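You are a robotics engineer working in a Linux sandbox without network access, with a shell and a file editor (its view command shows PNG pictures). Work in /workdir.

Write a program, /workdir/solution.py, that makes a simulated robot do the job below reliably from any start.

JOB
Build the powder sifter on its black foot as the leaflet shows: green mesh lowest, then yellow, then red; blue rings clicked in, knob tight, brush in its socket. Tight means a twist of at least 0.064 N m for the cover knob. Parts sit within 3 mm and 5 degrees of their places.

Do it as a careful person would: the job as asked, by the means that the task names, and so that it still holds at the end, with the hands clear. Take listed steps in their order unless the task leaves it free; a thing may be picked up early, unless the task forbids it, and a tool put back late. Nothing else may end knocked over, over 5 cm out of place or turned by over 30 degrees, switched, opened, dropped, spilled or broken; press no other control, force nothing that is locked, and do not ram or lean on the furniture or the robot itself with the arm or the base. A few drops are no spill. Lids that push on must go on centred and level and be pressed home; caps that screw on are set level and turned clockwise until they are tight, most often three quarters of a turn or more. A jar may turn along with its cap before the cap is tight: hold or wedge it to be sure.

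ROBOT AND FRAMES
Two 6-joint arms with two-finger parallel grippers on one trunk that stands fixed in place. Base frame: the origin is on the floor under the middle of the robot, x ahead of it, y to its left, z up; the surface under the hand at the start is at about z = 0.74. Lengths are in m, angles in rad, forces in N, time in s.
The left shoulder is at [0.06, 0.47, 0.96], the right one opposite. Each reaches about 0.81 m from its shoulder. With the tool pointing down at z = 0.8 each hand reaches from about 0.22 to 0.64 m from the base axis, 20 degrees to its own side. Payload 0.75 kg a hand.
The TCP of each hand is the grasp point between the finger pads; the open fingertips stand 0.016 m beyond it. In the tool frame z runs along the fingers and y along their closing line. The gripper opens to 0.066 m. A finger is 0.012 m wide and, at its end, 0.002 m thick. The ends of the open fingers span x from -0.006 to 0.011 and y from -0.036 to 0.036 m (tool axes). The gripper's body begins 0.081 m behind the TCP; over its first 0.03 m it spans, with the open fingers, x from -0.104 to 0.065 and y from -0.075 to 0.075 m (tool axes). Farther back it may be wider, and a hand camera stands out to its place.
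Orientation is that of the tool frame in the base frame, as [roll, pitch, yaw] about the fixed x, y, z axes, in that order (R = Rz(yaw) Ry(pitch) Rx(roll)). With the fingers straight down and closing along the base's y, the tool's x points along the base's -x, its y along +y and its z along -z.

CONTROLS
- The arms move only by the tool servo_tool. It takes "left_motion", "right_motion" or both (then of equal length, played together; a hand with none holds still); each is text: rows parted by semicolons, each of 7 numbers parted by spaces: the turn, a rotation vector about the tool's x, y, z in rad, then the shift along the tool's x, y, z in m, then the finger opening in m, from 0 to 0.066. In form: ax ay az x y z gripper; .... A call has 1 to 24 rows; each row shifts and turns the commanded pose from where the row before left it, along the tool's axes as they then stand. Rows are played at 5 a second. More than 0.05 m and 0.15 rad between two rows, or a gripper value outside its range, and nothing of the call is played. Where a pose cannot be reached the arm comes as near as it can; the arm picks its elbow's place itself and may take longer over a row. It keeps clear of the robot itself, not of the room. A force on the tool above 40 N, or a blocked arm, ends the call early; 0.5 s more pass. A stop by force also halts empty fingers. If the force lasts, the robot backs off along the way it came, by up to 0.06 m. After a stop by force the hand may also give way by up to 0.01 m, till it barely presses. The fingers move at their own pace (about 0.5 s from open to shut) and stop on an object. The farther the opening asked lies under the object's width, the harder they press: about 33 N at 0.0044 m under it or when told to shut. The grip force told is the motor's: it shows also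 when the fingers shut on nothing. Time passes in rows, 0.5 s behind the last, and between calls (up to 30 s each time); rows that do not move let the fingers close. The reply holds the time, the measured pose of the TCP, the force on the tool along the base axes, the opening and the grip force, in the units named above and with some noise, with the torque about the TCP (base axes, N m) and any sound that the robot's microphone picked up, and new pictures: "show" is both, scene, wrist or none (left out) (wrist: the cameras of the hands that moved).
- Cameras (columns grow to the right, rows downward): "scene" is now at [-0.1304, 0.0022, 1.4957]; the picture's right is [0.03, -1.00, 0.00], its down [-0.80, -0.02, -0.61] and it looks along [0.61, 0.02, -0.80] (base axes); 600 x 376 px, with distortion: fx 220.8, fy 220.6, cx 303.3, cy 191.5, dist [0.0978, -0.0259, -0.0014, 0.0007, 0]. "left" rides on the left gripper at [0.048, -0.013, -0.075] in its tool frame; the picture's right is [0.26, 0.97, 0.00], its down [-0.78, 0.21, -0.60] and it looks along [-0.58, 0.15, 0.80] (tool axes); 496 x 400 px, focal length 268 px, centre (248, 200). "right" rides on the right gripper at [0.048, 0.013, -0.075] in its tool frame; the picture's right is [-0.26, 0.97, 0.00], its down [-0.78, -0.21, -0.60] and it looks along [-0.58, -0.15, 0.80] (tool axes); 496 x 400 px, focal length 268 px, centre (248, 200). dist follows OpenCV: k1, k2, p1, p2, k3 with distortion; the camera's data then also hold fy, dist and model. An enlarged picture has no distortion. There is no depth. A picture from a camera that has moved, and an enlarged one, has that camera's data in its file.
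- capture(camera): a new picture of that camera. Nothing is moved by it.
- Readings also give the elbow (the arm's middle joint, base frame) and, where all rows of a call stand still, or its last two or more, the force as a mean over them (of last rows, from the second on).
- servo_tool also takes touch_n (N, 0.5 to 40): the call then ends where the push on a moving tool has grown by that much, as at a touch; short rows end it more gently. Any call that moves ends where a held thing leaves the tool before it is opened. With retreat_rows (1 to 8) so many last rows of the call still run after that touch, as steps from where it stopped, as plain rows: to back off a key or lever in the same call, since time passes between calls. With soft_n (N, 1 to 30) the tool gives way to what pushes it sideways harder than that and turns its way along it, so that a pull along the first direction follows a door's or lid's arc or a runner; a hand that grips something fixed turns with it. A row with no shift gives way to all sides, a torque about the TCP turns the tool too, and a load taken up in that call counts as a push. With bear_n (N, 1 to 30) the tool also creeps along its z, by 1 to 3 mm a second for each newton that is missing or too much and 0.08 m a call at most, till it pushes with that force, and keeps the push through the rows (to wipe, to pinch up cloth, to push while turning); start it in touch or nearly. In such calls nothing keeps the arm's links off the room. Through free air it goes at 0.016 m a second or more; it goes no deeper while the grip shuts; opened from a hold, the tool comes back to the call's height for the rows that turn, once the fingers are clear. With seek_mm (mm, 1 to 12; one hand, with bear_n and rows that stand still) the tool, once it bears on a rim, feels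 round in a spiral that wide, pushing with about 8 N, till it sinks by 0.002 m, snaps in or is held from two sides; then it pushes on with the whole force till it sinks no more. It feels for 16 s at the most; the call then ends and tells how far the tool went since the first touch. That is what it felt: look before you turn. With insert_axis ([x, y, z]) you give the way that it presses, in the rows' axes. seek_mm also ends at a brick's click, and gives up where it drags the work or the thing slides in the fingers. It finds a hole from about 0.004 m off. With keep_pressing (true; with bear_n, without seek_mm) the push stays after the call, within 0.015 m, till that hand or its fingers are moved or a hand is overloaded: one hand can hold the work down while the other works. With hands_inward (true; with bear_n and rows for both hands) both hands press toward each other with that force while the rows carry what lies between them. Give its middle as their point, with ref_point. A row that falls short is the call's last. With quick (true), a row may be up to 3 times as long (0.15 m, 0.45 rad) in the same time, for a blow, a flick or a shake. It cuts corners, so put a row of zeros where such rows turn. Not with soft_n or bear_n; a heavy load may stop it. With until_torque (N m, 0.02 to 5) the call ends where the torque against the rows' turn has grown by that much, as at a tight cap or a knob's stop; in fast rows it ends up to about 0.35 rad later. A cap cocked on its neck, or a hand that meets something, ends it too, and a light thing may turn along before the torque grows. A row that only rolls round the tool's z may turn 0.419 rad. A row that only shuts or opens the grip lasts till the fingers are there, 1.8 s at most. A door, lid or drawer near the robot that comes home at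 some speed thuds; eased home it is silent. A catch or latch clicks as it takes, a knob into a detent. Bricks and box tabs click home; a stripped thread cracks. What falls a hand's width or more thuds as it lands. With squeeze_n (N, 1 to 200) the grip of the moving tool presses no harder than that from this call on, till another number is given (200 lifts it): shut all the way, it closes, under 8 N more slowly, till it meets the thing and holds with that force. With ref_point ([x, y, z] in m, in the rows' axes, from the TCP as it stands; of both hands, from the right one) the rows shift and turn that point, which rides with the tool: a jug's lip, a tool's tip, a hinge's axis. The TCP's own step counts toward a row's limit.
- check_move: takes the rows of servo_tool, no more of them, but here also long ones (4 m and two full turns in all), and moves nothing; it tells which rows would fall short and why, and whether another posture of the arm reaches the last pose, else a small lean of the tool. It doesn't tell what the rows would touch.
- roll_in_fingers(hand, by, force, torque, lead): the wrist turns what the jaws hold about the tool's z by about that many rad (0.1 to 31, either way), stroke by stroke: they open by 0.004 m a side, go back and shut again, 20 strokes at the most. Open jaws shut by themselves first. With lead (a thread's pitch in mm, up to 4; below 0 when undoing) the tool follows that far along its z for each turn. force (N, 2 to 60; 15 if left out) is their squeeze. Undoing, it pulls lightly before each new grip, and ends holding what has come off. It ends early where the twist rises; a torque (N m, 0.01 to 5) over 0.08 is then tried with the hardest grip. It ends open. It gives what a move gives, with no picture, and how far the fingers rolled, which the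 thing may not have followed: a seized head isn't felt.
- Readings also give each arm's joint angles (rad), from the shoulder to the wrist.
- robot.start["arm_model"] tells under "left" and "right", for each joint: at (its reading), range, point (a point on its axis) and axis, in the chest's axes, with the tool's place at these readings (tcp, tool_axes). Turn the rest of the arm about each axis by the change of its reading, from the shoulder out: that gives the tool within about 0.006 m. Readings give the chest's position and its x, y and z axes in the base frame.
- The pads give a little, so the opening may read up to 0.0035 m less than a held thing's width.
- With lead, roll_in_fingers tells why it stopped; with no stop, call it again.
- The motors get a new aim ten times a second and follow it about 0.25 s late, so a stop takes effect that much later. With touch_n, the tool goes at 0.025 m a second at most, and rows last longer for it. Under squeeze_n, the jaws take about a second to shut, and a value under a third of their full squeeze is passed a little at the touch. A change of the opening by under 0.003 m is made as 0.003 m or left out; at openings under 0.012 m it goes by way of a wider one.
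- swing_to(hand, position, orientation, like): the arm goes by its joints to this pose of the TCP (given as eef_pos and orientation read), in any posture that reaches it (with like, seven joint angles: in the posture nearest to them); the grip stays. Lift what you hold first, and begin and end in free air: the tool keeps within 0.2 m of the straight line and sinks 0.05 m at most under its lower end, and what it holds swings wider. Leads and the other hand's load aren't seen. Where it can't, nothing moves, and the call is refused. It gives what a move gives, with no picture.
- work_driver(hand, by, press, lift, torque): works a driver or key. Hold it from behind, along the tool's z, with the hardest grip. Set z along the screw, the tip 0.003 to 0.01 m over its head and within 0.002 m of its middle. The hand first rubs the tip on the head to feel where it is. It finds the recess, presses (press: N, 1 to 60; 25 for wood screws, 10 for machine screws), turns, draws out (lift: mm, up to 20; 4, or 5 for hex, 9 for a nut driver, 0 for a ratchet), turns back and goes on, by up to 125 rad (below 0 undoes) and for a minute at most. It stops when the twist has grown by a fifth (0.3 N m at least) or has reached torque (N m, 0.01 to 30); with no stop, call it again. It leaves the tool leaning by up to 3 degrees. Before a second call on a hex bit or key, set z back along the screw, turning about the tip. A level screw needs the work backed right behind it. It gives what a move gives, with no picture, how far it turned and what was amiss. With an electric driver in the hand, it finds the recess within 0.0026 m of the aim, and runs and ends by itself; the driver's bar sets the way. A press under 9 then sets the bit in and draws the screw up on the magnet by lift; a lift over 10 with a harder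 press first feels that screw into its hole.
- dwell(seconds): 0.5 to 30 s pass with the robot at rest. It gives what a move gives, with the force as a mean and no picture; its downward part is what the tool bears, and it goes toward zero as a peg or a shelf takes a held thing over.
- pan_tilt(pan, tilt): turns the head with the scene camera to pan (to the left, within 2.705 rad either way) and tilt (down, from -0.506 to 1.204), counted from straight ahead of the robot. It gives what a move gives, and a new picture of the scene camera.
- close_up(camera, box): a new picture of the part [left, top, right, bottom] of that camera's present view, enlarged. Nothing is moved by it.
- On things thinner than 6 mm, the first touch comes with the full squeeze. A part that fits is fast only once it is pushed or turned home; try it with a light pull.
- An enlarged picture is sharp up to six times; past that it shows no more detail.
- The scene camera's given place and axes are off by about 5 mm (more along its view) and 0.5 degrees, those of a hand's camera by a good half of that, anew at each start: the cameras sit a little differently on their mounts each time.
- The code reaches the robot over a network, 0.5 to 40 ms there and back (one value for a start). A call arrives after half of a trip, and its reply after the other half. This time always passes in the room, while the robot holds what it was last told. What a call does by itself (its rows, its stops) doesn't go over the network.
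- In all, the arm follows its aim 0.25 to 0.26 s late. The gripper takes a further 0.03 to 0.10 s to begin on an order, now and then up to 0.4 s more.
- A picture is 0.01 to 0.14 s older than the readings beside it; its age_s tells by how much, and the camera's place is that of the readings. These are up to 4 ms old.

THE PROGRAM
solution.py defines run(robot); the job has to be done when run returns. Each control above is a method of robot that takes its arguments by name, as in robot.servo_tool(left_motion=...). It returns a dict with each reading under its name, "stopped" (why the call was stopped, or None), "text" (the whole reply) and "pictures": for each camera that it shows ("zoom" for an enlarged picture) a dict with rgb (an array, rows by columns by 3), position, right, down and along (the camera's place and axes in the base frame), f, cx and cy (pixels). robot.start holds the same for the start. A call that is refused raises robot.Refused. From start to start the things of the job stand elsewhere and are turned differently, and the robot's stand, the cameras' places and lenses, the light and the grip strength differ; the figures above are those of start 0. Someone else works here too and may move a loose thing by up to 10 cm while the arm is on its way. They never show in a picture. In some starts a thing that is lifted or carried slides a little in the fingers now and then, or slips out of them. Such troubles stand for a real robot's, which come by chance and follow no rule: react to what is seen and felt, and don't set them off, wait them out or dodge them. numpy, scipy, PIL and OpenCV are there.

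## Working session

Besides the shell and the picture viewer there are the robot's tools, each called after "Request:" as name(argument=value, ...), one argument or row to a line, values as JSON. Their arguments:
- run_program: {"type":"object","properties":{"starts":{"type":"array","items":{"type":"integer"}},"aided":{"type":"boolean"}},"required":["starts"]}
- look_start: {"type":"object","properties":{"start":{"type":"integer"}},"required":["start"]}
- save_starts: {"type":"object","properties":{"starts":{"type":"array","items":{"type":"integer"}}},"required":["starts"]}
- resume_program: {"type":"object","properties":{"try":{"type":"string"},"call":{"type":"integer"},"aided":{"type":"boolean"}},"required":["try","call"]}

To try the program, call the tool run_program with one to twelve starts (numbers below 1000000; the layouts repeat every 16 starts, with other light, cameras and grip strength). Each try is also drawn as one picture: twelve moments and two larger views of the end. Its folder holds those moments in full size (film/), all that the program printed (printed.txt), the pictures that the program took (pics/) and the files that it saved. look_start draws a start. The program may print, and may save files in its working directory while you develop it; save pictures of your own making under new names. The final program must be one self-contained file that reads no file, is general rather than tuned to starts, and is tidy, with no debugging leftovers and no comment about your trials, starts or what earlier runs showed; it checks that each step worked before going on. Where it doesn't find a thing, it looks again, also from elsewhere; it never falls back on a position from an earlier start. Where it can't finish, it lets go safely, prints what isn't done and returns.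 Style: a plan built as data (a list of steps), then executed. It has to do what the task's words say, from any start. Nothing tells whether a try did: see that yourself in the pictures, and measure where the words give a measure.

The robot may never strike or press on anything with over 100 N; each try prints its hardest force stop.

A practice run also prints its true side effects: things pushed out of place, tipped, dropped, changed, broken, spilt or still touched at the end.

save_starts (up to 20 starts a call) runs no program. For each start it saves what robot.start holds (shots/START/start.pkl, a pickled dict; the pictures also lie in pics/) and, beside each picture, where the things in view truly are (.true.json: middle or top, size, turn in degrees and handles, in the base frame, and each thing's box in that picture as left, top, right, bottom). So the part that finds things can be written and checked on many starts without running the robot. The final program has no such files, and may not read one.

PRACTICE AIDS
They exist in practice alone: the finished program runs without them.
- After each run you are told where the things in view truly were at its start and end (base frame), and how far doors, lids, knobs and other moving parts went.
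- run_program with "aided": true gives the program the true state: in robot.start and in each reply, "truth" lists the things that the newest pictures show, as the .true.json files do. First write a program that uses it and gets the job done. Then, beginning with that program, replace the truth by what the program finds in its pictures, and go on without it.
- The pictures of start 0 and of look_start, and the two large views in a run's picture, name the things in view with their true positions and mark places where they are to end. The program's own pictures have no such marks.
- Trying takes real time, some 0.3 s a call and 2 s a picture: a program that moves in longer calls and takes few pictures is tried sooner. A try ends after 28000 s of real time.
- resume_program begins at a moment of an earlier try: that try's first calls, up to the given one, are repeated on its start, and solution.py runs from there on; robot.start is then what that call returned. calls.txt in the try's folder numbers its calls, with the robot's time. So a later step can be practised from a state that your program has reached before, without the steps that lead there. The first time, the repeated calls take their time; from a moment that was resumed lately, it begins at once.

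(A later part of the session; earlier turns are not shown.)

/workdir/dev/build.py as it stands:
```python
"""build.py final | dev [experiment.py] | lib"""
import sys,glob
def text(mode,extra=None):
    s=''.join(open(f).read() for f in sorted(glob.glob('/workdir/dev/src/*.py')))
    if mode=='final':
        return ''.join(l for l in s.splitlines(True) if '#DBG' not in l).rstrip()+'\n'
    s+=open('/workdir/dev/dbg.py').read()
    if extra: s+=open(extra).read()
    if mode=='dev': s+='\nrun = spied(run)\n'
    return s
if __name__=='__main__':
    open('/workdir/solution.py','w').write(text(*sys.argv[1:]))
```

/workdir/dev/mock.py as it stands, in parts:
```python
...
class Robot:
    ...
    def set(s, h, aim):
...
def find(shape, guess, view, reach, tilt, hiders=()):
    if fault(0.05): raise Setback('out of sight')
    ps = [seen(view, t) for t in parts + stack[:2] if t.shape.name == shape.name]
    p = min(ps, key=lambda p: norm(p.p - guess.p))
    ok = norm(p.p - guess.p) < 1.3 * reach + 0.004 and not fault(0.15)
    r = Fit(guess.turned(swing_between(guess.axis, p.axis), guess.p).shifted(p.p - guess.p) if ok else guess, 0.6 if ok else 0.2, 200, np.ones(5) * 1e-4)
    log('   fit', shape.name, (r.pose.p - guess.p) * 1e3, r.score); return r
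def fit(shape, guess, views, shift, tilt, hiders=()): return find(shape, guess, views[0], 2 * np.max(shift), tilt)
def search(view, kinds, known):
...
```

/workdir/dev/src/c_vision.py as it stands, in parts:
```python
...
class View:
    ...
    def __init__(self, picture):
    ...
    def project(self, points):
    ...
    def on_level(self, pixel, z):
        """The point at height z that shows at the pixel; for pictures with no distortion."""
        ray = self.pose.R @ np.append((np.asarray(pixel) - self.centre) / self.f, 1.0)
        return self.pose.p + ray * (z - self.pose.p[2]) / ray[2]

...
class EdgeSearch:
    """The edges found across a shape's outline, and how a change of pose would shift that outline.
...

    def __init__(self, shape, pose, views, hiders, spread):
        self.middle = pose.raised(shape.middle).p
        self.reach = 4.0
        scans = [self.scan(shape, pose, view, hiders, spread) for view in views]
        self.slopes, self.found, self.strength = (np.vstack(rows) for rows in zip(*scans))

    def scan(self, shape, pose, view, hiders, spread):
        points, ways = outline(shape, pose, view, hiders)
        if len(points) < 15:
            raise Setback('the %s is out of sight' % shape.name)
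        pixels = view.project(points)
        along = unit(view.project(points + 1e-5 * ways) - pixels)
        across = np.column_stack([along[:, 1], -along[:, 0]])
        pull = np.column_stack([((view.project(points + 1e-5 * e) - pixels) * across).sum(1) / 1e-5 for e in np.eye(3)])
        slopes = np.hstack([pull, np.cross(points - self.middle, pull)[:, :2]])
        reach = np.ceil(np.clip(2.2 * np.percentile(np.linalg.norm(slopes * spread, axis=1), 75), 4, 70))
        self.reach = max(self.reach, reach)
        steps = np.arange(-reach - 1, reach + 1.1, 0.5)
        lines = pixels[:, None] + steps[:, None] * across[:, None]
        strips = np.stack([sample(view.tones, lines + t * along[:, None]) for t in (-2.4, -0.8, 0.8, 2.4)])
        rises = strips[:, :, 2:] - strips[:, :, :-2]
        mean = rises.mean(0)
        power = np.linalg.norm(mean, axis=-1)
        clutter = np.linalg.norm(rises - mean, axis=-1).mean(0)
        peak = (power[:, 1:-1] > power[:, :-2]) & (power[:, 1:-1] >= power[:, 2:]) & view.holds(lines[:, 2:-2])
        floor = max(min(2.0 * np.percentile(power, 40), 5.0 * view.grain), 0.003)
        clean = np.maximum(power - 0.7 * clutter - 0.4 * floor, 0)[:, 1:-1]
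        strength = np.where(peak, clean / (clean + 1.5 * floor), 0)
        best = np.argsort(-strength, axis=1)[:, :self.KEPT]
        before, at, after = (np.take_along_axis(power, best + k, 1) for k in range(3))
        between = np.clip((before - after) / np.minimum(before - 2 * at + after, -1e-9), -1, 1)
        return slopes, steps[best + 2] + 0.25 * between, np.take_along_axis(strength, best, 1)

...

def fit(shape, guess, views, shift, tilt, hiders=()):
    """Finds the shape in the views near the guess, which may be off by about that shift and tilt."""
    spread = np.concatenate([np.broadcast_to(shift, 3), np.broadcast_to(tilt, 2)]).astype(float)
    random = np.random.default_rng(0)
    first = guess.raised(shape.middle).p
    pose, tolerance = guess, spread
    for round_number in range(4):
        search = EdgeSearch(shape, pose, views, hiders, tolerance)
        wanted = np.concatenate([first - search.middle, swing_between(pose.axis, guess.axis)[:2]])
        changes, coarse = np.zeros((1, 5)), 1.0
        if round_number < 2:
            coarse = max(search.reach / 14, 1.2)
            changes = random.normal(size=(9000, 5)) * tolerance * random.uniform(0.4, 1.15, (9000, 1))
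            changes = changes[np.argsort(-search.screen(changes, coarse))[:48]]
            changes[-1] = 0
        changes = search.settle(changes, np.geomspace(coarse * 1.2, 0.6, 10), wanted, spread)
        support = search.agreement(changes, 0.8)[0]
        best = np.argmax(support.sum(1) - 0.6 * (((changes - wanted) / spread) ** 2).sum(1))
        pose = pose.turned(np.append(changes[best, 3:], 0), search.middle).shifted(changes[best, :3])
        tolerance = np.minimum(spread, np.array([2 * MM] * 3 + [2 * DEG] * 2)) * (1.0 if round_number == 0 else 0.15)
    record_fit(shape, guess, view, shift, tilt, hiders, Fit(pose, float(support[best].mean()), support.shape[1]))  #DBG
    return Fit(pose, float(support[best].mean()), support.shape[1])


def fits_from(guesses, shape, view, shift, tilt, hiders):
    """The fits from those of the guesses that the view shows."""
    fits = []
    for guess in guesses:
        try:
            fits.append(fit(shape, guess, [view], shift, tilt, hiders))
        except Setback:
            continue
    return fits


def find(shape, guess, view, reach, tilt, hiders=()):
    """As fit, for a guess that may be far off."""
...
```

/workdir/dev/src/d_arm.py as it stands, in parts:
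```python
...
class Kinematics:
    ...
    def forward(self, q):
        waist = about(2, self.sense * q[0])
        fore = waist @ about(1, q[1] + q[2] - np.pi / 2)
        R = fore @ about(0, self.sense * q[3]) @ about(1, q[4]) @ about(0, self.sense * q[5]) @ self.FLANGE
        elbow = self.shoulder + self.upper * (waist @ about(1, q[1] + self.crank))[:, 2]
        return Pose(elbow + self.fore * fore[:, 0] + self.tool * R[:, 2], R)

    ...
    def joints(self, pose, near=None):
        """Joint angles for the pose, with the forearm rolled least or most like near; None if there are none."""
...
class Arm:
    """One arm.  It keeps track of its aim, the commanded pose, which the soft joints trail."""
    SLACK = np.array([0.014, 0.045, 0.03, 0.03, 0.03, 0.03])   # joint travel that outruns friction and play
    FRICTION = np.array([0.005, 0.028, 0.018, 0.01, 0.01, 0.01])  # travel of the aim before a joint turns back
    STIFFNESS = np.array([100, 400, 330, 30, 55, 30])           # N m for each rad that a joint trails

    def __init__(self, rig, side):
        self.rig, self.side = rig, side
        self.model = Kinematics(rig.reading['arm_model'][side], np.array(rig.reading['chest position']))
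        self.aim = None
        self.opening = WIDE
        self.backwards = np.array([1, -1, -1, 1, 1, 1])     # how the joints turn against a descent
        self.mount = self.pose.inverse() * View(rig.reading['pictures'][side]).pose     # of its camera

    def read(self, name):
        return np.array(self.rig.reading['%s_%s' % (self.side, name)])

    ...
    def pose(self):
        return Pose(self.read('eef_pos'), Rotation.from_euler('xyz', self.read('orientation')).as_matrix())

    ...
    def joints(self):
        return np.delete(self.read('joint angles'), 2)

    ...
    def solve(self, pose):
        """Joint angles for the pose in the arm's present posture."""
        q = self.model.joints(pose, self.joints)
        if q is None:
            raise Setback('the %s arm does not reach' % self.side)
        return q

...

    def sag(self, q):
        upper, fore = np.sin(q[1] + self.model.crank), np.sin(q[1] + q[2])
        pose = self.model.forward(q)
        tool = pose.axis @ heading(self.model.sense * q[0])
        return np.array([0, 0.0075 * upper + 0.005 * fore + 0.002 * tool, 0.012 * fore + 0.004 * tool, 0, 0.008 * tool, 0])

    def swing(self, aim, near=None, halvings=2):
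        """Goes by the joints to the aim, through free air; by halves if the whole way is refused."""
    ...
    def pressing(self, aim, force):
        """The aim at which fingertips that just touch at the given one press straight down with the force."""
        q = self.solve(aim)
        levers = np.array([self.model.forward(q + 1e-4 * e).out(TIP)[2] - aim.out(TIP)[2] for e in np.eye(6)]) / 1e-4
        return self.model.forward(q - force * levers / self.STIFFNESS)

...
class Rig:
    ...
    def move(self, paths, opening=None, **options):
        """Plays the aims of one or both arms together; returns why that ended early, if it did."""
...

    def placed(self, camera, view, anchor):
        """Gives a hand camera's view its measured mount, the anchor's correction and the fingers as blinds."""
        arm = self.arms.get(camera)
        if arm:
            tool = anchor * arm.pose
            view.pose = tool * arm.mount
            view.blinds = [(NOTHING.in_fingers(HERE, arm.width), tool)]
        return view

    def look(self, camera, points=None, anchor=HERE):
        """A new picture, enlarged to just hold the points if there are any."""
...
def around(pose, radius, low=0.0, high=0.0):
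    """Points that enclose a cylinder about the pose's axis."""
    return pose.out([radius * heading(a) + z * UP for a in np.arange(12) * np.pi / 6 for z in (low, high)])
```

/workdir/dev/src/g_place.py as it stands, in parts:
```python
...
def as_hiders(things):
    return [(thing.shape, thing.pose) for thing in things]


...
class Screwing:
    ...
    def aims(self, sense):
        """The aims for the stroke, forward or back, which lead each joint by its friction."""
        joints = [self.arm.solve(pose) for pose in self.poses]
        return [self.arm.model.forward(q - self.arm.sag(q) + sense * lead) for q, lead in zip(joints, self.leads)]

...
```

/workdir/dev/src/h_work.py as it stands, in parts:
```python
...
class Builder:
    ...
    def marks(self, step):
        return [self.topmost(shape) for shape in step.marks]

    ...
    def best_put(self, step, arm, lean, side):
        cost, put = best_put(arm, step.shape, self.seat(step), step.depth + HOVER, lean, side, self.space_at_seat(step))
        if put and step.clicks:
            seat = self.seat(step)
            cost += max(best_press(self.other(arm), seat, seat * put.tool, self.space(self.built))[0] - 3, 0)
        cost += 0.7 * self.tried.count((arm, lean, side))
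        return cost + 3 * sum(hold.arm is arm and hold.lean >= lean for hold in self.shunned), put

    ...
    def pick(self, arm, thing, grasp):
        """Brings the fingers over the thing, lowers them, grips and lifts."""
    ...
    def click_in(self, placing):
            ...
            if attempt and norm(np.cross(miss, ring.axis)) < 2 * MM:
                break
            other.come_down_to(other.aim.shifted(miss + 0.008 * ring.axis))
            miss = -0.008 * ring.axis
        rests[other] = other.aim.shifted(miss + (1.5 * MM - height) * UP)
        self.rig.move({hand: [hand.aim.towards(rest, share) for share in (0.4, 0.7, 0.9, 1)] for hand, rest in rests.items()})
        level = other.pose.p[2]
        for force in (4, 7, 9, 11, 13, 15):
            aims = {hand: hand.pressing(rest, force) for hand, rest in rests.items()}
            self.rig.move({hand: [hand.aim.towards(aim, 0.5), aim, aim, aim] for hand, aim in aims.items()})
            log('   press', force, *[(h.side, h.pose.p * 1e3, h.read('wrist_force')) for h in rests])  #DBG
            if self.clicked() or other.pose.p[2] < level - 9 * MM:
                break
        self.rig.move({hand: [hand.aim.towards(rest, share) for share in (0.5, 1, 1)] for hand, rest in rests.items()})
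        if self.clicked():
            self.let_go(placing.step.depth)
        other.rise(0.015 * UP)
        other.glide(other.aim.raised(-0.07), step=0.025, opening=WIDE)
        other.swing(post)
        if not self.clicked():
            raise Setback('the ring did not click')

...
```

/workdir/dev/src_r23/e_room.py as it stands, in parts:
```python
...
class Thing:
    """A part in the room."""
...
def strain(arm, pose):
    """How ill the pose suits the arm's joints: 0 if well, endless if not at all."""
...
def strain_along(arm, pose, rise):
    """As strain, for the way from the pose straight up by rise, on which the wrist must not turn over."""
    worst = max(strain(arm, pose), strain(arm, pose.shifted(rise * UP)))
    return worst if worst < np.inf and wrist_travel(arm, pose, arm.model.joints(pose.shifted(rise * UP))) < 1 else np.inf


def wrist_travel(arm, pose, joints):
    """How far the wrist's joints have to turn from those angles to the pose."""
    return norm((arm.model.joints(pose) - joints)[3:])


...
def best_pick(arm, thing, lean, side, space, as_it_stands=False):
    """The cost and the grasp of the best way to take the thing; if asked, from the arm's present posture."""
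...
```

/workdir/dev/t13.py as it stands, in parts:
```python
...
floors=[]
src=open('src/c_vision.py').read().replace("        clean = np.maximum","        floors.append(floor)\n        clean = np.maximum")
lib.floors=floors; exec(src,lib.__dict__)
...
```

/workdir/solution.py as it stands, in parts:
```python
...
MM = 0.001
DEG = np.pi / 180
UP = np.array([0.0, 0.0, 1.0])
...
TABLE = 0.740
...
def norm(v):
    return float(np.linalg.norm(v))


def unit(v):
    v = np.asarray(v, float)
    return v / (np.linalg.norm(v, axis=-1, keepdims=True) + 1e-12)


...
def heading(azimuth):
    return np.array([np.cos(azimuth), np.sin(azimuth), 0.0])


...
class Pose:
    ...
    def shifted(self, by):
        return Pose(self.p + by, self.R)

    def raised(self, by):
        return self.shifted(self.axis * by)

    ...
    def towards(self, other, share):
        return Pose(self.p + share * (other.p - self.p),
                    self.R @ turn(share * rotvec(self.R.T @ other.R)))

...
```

```bash
cd /workdir/dev; python - <<'E'
import re
def sub(f,a,b):
    s=open('src/'+f).read(); assert s.count(a)==1,(f,a,s.count(a)); open('src/'+f,'w').write(s.replace(a,b))
f='c_vision.py'
sub(f,'''    def __init__(self, shape, pose, views, hiders, spread):
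        self.middle = pose.raised(shape.middle).p
        self.reach = 4.0
        scans = [self.scan(shape, pose, view, hiders, spread) for view in views]
        self.slopes, self.found, self.strength = (np.vstack(rows) for rows in zip(*scans))

    def scan(self, shape, pose, view, hiders, spread):
        points, ways''','''    def __init__(self, shape, pose, view, hiders, spread):
        points, ways''')
sub(f,'''        pull = np.column_stack([((view.project(points + 1e-5 * e) - pixels) * across).sum(1) / 1e-5 for e in np.eye(3)])
        slopes = np.hstack([pull, np.cross(points - self.middle, pull)[:, :2]])
        reach = np.ceil(np.clip(2.2 * np.percentile(np.linalg.norm(slopes * spread, axis=1), 75), 4, 70))
        self.reach = max(self.reach, reach)
        steps = np.arange(-reach - 1, reach + 1.1, 0.5)
''','''        pull = np.column_stack([((view.project(points + 1e-5 * e) - pixels) * across).sum(1) / 1e-5 for e in np.eye(3)])
        self.middle = pose.raised(shape.middle).p
        self.slopes = np.hstack([pull, np.cross(points - self.middle, pull)[:, :2]])
        self.reach = np.ceil(np.clip(2.2 * np.percentile(np.linalg.norm(self.slopes * spread, axis=1), 75), 4, 70))
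        self.found, self.strength = self.scan(view, pixels, along, across)

    def scan(self, view, pixels, along, across):
        """For each point, how many pixels across from it the cleanest edges lie, and how strong they are."""
        steps = np.arange(-self.reach - 1, self.reach + 1.1, 0.5)
''')
sub(f,"return slopes, steps[best + 2]","return steps[best + 2]")
sub(f,"def fit(shape, guess, views, shift","def fit(shape, guess, view, shift")
sub(f,"Finds the shape in the views near","Finds the shape in the view near")
sub(f,"EdgeSearch(shape, pose, views,","EdgeSearch(shape, pose, view,")
for g in ('c_vision.py','d_arm.py','g_place.py'):
    s=open('src/'+g).read().replace(', [view], ',', view, '); open('src/'+g,'w').write(s)
s=open('mock.py').read().replace(", 200, np.ones(5) * 1e-4)",", 200)").replace("def fit(shape, guess, views, shift, tilt, hiders=()): return find(shape, guess, views[0],","def fit(shape, guess, view, shift, tilt, hiders=()): return find(shape, guess, view,"); open('mock.py','w').write(s)
E
python build.py final; awk 'length>120{print FNR": "$0}' /workdir/solution.py; cat > unused.py <<'E'
import ast,re,collections
s=open('/workdir/solution.py').read(); t=ast.parse(s)
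loads=collections.Counter()
for n in ast.walk(t):
    if isinstance(n,ast.Name) and isinstance(n.ctx,ast.Load): loads[n.id]+=1
    if isinstance(n,ast.Attribute) and isinstance(n.ctx,ast.Load): loads[n.attr]+=1
for n in ast.walk(t):
    if isinstance(n,(ast.FunctionDef,ast.ClassDef)) and not loads[n.name] and not n.name.startswith('__'): print('unused def',n.name)
    if isinstance(n,ast.Attribute) and isinstance(n.ctx,ast.Store) and not loads[n.attr]: print('unused attr',n.attr,n.lineno)
    if isinstance(n,ast.alias) and not loads[(n.asname or n.name)]: print('unused import',n.name)
    if isinstance(n,ast.Name) and isinstance(n.ctx,ast.Store) and not loads[n.id] and n.id!='_': print('unused name',n.id,n.lineno)
    if isinstance(n,ast.FunctionDef):
        l={m.id for m in ast.walk(n) if isinstance(m,ast.Name) and isinstance(m.ctx,ast.Load)}
        for m in ast.walk(n):
            if isinstance(m,ast.Name) and isinstance(m.ctx,ast.Store) and m.id not in l and m.id!='_': print('unused local',n.name,m.id,m.lineno)
        for a in n.args.args:
            if a.arg not in l and a.arg!='self': print('unused arg',n.name,a.arg)
import builtins
defined={n.id for n in ast.walk(t) if isinstance(n,ast.Name) and isinstance(n.ctx,ast.Store)}|{n.name for n in ast.walk(t) if isinstance(n,(ast.FunctionDef,ast.ClassDef))}|{n.arg for n in ast.walk(t) if isinstance(n,ast.arg)}|{n.asname or n.name for n in ast.walk(t) if isinstance(n,ast.alias)}|{n.name for n in ast.walk(t) if isinstance(n,ast.ExceptHandler)}|set(dir(builtins))
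print('undefined',{n.id for n in ast.walk(t) if isinstance(n,ast.Name)}-defined)
E
python unused.py
```

```text
425:     small = cv2.GaussianBlur(cv2.resize(view.tones, None, fx=shrink, fy=shrink, interpolation=cv2.INTER_AREA), (0, 0), 0.7)
536:         roll, pitch, spin = np.arctan2(m[1, 0], -m[2, 0]), np.arccos(np.clip(m[0, 0], -1, 1)), np.arctan2(m[0, 1], m[0, 2])
591:         return np.array([0, 0.0075 * upper + 0.005 * fore + 0.002 * tool, 0.012 * fore + 0.004 * tool, 0, 0.008 * tool, 0])
658:         path += [self.model.forward(back + share * (q - back)) for share in (0.14, 0.32, 0.48, 0.61, 0.72, 0.81, 0.88, 0.94, 0.98, 1)]
665:         taut = self.model.forward(q + np.clip((self.solve(self.aim.shifted(0.01 * unit(by))) - q) / 0.002, -1, 1) * self.FRICTION)
751:                 tile = self.look('scene', [whole.on_level((left + u, top + v), TABLE) for u in (-6, 556) for v in (-6, 366)])
841:     return worst if worst < np.inf and wrist_travel(arm, pose, arm.model.joints(pose.shifted(rise * UP))) < 1 else np.inf
1202:         points = [around(thing.pose, thing.shape.radius + margin, -margin, thing.shape.height + margin) for thing in things]
1219:         for mark, reach, tilt in [(marks[0], reach, 4 * DEG), (marks[0], 0.006, DEG)] + [(mark, 0.014, 0) for mark in marks[1:]]:
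1641:         found = find(shape, guess, self.rig.look(arm.side, around(guess, shape.radius + reach, 0, shape.height)), reach, tilt)
1678:         onward = [(hand, lean, side, self.best_put(step, hand, lean, side)[0]) for hand in self.arms for lean, side in step.grips]
1683:                 ways = [more + best_pick(hand, Thing(step.shape, spot), lean, side, space)[0] for hand, lean, side, more in onward]
1696:         picks = sorted((pick for pick in picks if pick[0] < np.inf), key=lambda pick: pick[0] + 3 * abs(pick[1].lean - 22 * DEG))
1838:         self.rig.move({hand: [hand.aim.towards(rest, share) for share in (0.4, 0.7, 0.9, 1)] for hand, rest in rests.items()})
1862:             found = find(step.shape, placed.pose, watcher.look(reach + 2 * MM, placed), reach, tilt, as_hiders(self.built))
unused def run
undefined set()
```

```bash
cd /workdir/dev; python - <<'E'
def sub(f,a,b):
    s=open('src/'+f).read(); assert s.count(a)==1,(f,a,s.count(a)); open('src/'+f,'w').write(s.replace(a,b))
sub('c_vision.py',"    small = cv2.GaussianBlur(cv2.resize(view.tones, None, fx=shrink, fy=shrink, interpolation=cv2.INTER_AREA), (0, 0), 0.7)\n",
"    small = cv2.resize(view.tones, None, fx=shrink, fy=shrink, interpolation=cv2.INTER_AREA)\n    small = cv2.GaussianBlur(small, (0, 0), 0.7)\n")
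f='d_arm.py'
sub(f,"        roll, pitch, spin = np.arctan2(m[1, 0], -m[2, 0]), np.arccos(np.clip(m[0, 0], -1, 1)), np.arctan2(m[0, 1], m[0, 2])\n",
"        roll, spin = np.arctan2(m[1, 0], -m[2, 0]), np.arctan2(m[0, 1], m[0, 2])\n        pitch = np.arccos(np.clip(m[0, 0], -1, 1))\n")
sub(f,'''    def sag(self, q):
        upper, fore = np.sin(q[1] + self.model.crank), np.sin(q[1] + q[2])
        pose = self.model.forward(q)
        tool = pose.axis @ heading(self.model.sense * q[0])
        return np.array([0, 0.0075 * upper + 0.005 * fore + 0.002 * tool, 0.012 * fore + 0.004 * tool, 0, 0.008 * tool, 0])
''','''    def sag(self, q):
        """How far each joint gives under the weight of the links, by how level these lie."""
        upper, fore = np.sin(q[1] + self.model.crank), np.sin(q[1] + q[2])
        tool = self.model.forward(q).axis @ heading(self.model.sense * q[0])
        shoulder, elbow = 0.0075 * upper + 0.005 * fore + 0.002 * tool, 0.012 * fore + 0.004 * tool
        return np.array([0, shoulder, elbow, 0, 0.008 * tool, 0])
''')
sub(f,"        path += [self.model.forward(back + share * (q - back)) for share in (0.14, 0.32, 0.48, 0.61, 0.72, 0.81, 0.88, 0.94, 0.98, 1)]\n",
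"        path += [self.model.forward(back + share * (q - back)) for share in self.EASING]\n")
sub(f,'''    SLACK = np.array([0.014, 0.045, 0.03, 0.03, 0.03, 0.03])   # joint travel that outruns friction and play
    FRICTION = np.array([0.005, 0.028, 0.018, 0.01, 0.01, 0.01])  # travel of the aim before a joint turns back
    STIFFNESS = np.array([100, 400, 330, 30, 55, 30])           # N m for each rad that a joint trails
''','''    SLACK = np.array([0.014, 0.045, 0.03, 0.03, 0.03, 0.03])        # joint travel that outruns friction and play
    FRICTION = np.array([0.005, 0.028, 0.018, 0.01, 0.01, 0.01])    # travel of the aim before a joint turns back
    STIFFNESS = np.array([100, 400, 330, 30, 55, 30])               # N m for each rad that a joint trails
    EASING = (0.14, 0.32, 0.48, 0.61, 0.72, 0.81, 0.88, 0.94, 0.98, 1)
''')
sub(f,"        taut = self.model.forward(q + np.clip((self.solve(self.aim.shifted(0.01 * unit(by))) - q) / 0.002, -1, 1) * self.FRICTION)\n",
"        senses = np.clip((self.solve(self.aim.shifted(0.01 * unit(by))) - q) / 0.002, -1, 1)\n        taut = self.model.forward(q + senses * self.FRICTION)\n")
sub(f,"                tile = self.look('scene', [whole.on_level((left + u, top + v), TABLE) for u in (-6, 556) for v in (-6, 366)])\n",
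"                corners = [whole.on_level((left + u, top + v), TABLE) for u in (-6, 556) for v in (-6, 366)]\n                tile = self.look('scene', corners)\n")
sub('e_room.py','''    worst = max(strain(arm, pose), strain(arm, pose.shifted(rise * UP)))
    return worst if worst < np.inf and wrist_travel(arm, pose, arm.model.joints(pose.shifted(rise * UP))) < 1 else np.inf
''','''    high = pose.shifted(rise * UP)
    worst = max(strain(arm, pose), strain(arm, high))
    return worst if worst < np.inf and wrist_travel(arm, pose, arm.model.joints(high)) < 1 else np.inf
''')
f='g_place.py'
sub(f,"        points = [around(thing.pose, thing.shape.radius + margin, -margin, thing.shape.height + margin) for thing in things]\n",
"        points = [around(thing.pose, thing.shape.radius + margin, -margin, thing.shape.height + margin)\n                  for thing in things]\n")
sub(f,"        for mark, reach, tilt in [(marks[0], reach, 4 * DEG), (marks[0], 0.006, DEG)] + [(mark, 0.014, 0) for mark in marks[1:]]:\n",
"        ties = [(marks[0], reach, 4 * DEG), (marks[0], 0.006, DEG)] + [(mark, 0.014, 0) for mark in marks[1:]]\n        for mark, reach, tilt in ties:\n")
f='h_work.py'
sub(f,"        found = find(shape, guess, self.rig.look(arm.side, around(guess, shape.radius + reach, 0, shape.height)), reach, tilt)\n",
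"        view = self.rig.look(arm.side, around(guess, shape.radius + reach, 0, shape.height))\n        found = find(shape, guess, view, reach, tilt)\n")
sub(f,"        onward = [(hand, lean, side, self.best_put(step, hand, lean, side)[0]) for hand in self.arms for lean, side in step.grips]\n",
"        onward = [(hand, *grip, self.best_put(step, hand, *grip)[0]) for hand in self.arms for grip in step.grips]\n")
sub(f,"                ways = [more + best_pick(hand, Thing(step.shape, spot), lean, side, space)[0] for hand, lean, side, more in onward]\n",
"                ways = [more + best_pick(hand, Thing(step.shape, spot), *grip, space)[0]\n                        for hand, *grip, more in onward]\n")
sub(f,"        picks = sorted((pick for pick in picks if pick[0] < np.inf), key=lambda pick: pick[0] + 3 * abs(pick[1].lean - 22 * DEG))\n",
"        picks = [pick for pick in picks if pick[0] < np.inf]\n        picks.sort(key=lambda pick: pick[0] + 3 * abs(pick[1].lean - 22 * DEG))\n")
sub(f,"        self.rig.move({hand: [hand.aim.towards(rest, share) for share in (0.4, 0.7, 0.9, 1)] for hand, rest in rests.items()})\n",
"        self.rig.move_together(rests, (0.4, 0.7, 0.9, 1))\n")
sub(f,'''            aims = {hand: hand.pressing(rest, force) for hand, rest in rests.items()}
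            self.rig.move({hand: [hand.aim.towards(aim, 0.5), aim, aim, aim] for hand, aim in aims.items()})
''','''            self.rig.move_together({hand: hand.pressing(rest, force) for hand, rest in rests.items()}, (0.5, 1, 1, 1))
''')
sub(f,"        self.rig.move({hand: [hand.aim.towards(rest, share) for share in (0.5, 1, 1)] for hand, rest in rests.items()})\n",
"        self.rig.move_together(rests, (0.5, 1, 1))\n")
sub('d_arm.py','''    def placed(self, camera''','''    def move_together(self, aims, shares):
        """Takes both arms to their aims, with a row for each of those shares of the way."""
        self.move({arm: [arm.aim.towards(aim, share) for share in shares] for arm, aim in aims.items()})

    def placed(self, camera''')
sub(f,"            found = find(step.shape, placed.pose, watcher.look(reach + 2 * MM, placed), reach, tilt, as_hiders(self.built))\n",
"            view = watcher.look(reach + 2 * MM, placed)\n            found = find(step.shape, placed.pose, view, reach, tilt, as_hiders(self.built))\n")
E
python build.py final; awk 'length>120{print FNR": "$0}' /workdir/solution.py; python unused.py; wc /workdir/solution.py; (./mockall.sh 1 0 2>&1 | cut -c1-120 | head -24)
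```

```text
unused def run
undefined set()
  2042  12410 101562 /workdir/solution.py
start 0 seed 1 sim 1107 s real 17 s stack 16 setbacks 0 bad rows 0
start 1 seed 1 sim 1087 s real 10 s stack 16 setbacks 0 bad rows 0
start 2 seed 1 sim 1135 s real 11 s stack 16 setbacks 0 bad rows 0
start 3 seed 1 sim 1046 s real 10 s stack 16 setbacks 0 bad rows 0
start 4 seed 1 sim 1052 s real 10 s stack 16 setbacks 0 bad rows 0
start 5 seed 1 sim 1133 s real 15 s stack 16 setbacks 0 bad rows 0
start 6 seed 1 sim 1026 s real 11 s stack 16 setbacks 0 bad rows 0
start 7 seed 1 sim 1049 s real 10 s stack 16 setbacks 0 bad rows 0
start 8 seed 1 sim 1199 s real 12 s stack 16 setbacks 0 bad rows 0
start 9 seed 1 sim 1162 s real 13 s stack 16 setbacks 0 bad rows 0
start 10 seed 1 sim 1012 s real 10 s stack 16 setbacks 0 bad rows 0
start 11 seed 1 sim 1104 s real 11 s stack 16 setbacks 0 bad rows 0
start 12 seed 1 sim 1152 s real 14 s stack 16 setbacks 0 bad rows 0
start 13 seed 1 sim 1082 s real 11 s stack 16 setbacks 0 bad rows 0
start 14 seed 1 sim 1069 s real 9 s stack 16 setbacks 0 bad rows 0
start 15 seed 1 sim 1043 s real 10 s stack 16 setbacks 0 bad rows 0
0 R36 R0 R12 R0 R12 R30 R12 R0 R12 L22* R12 R12 R12 L22* R12 L22* R12 R12 L41
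1 L36 R30 R30 R30 R30 L41 R36 R36 L41 L41 R36 R36 L41 L46 R41 L36
2 L36 R30 R30 R30 R30 L41 R36 R36 L41 L41 R36 R36 L22* R36 L46 R41 L36
3 L36 R30 R30 R30 R30 L41 R36 R36 L41 L41 R36 R36 L41 L46 R41 L36
4 L36 R30 R30 R30 R30 L41 R36 R36 L41 L41 R36 R36 L41 L46 R41 L36
5 R46 R12 R22 R12 R22 R46 R22 R12 L22* R22 L22* R22 R22 R22 L22* R22 L30* R22 R22 L46
6 L30 R22 R22 R22 R22 L30 R30 R30 L30 L30 R30 R30 L36 L36 R30 L36
7 L36 R30 R30 R30 R30 L41 R36 R36 L41 L41 R36 R36 L46 L46 R41 L36
```

```bash
cd /workdir/dev; time (python t42.py 0 > /tmp/a0.txt 2>&1 & python t42.py 1 > /tmp/a1.txt 2>&1; wait); sort /tmp/a0.txt /tmp/a1.txt > /tmp/new.txt; wc -l /tmp/new.txt; grep -v '16 16 \[\]' /tmp/new.txt | cut -c1-200
```

```text
48 /tmp/new.txt
020_start205 16 16 [('sieve brush', 11)]
020_start215 15 16 [('lump sweeper', 118)]
021_start205 16 16 [('sieve brush', 11)]
021_start215 15 16 [('lump sweeper', 117)]
023_start402 15 16 [('lump sweeper', 182)]
023_start409 16 16 [('blue clamp ring', 19)]
023_start415 16 16 [('sifter cover', 15), ('sieve brush', 16), ('blue clamp ring', 18)]
real	4m21.602s
user	8m36.234s
sys	0m1.556s
```

```bash
cd /workdir/dev; cp -r src src_r24; python build.py dev
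```

```text
(no output)
```

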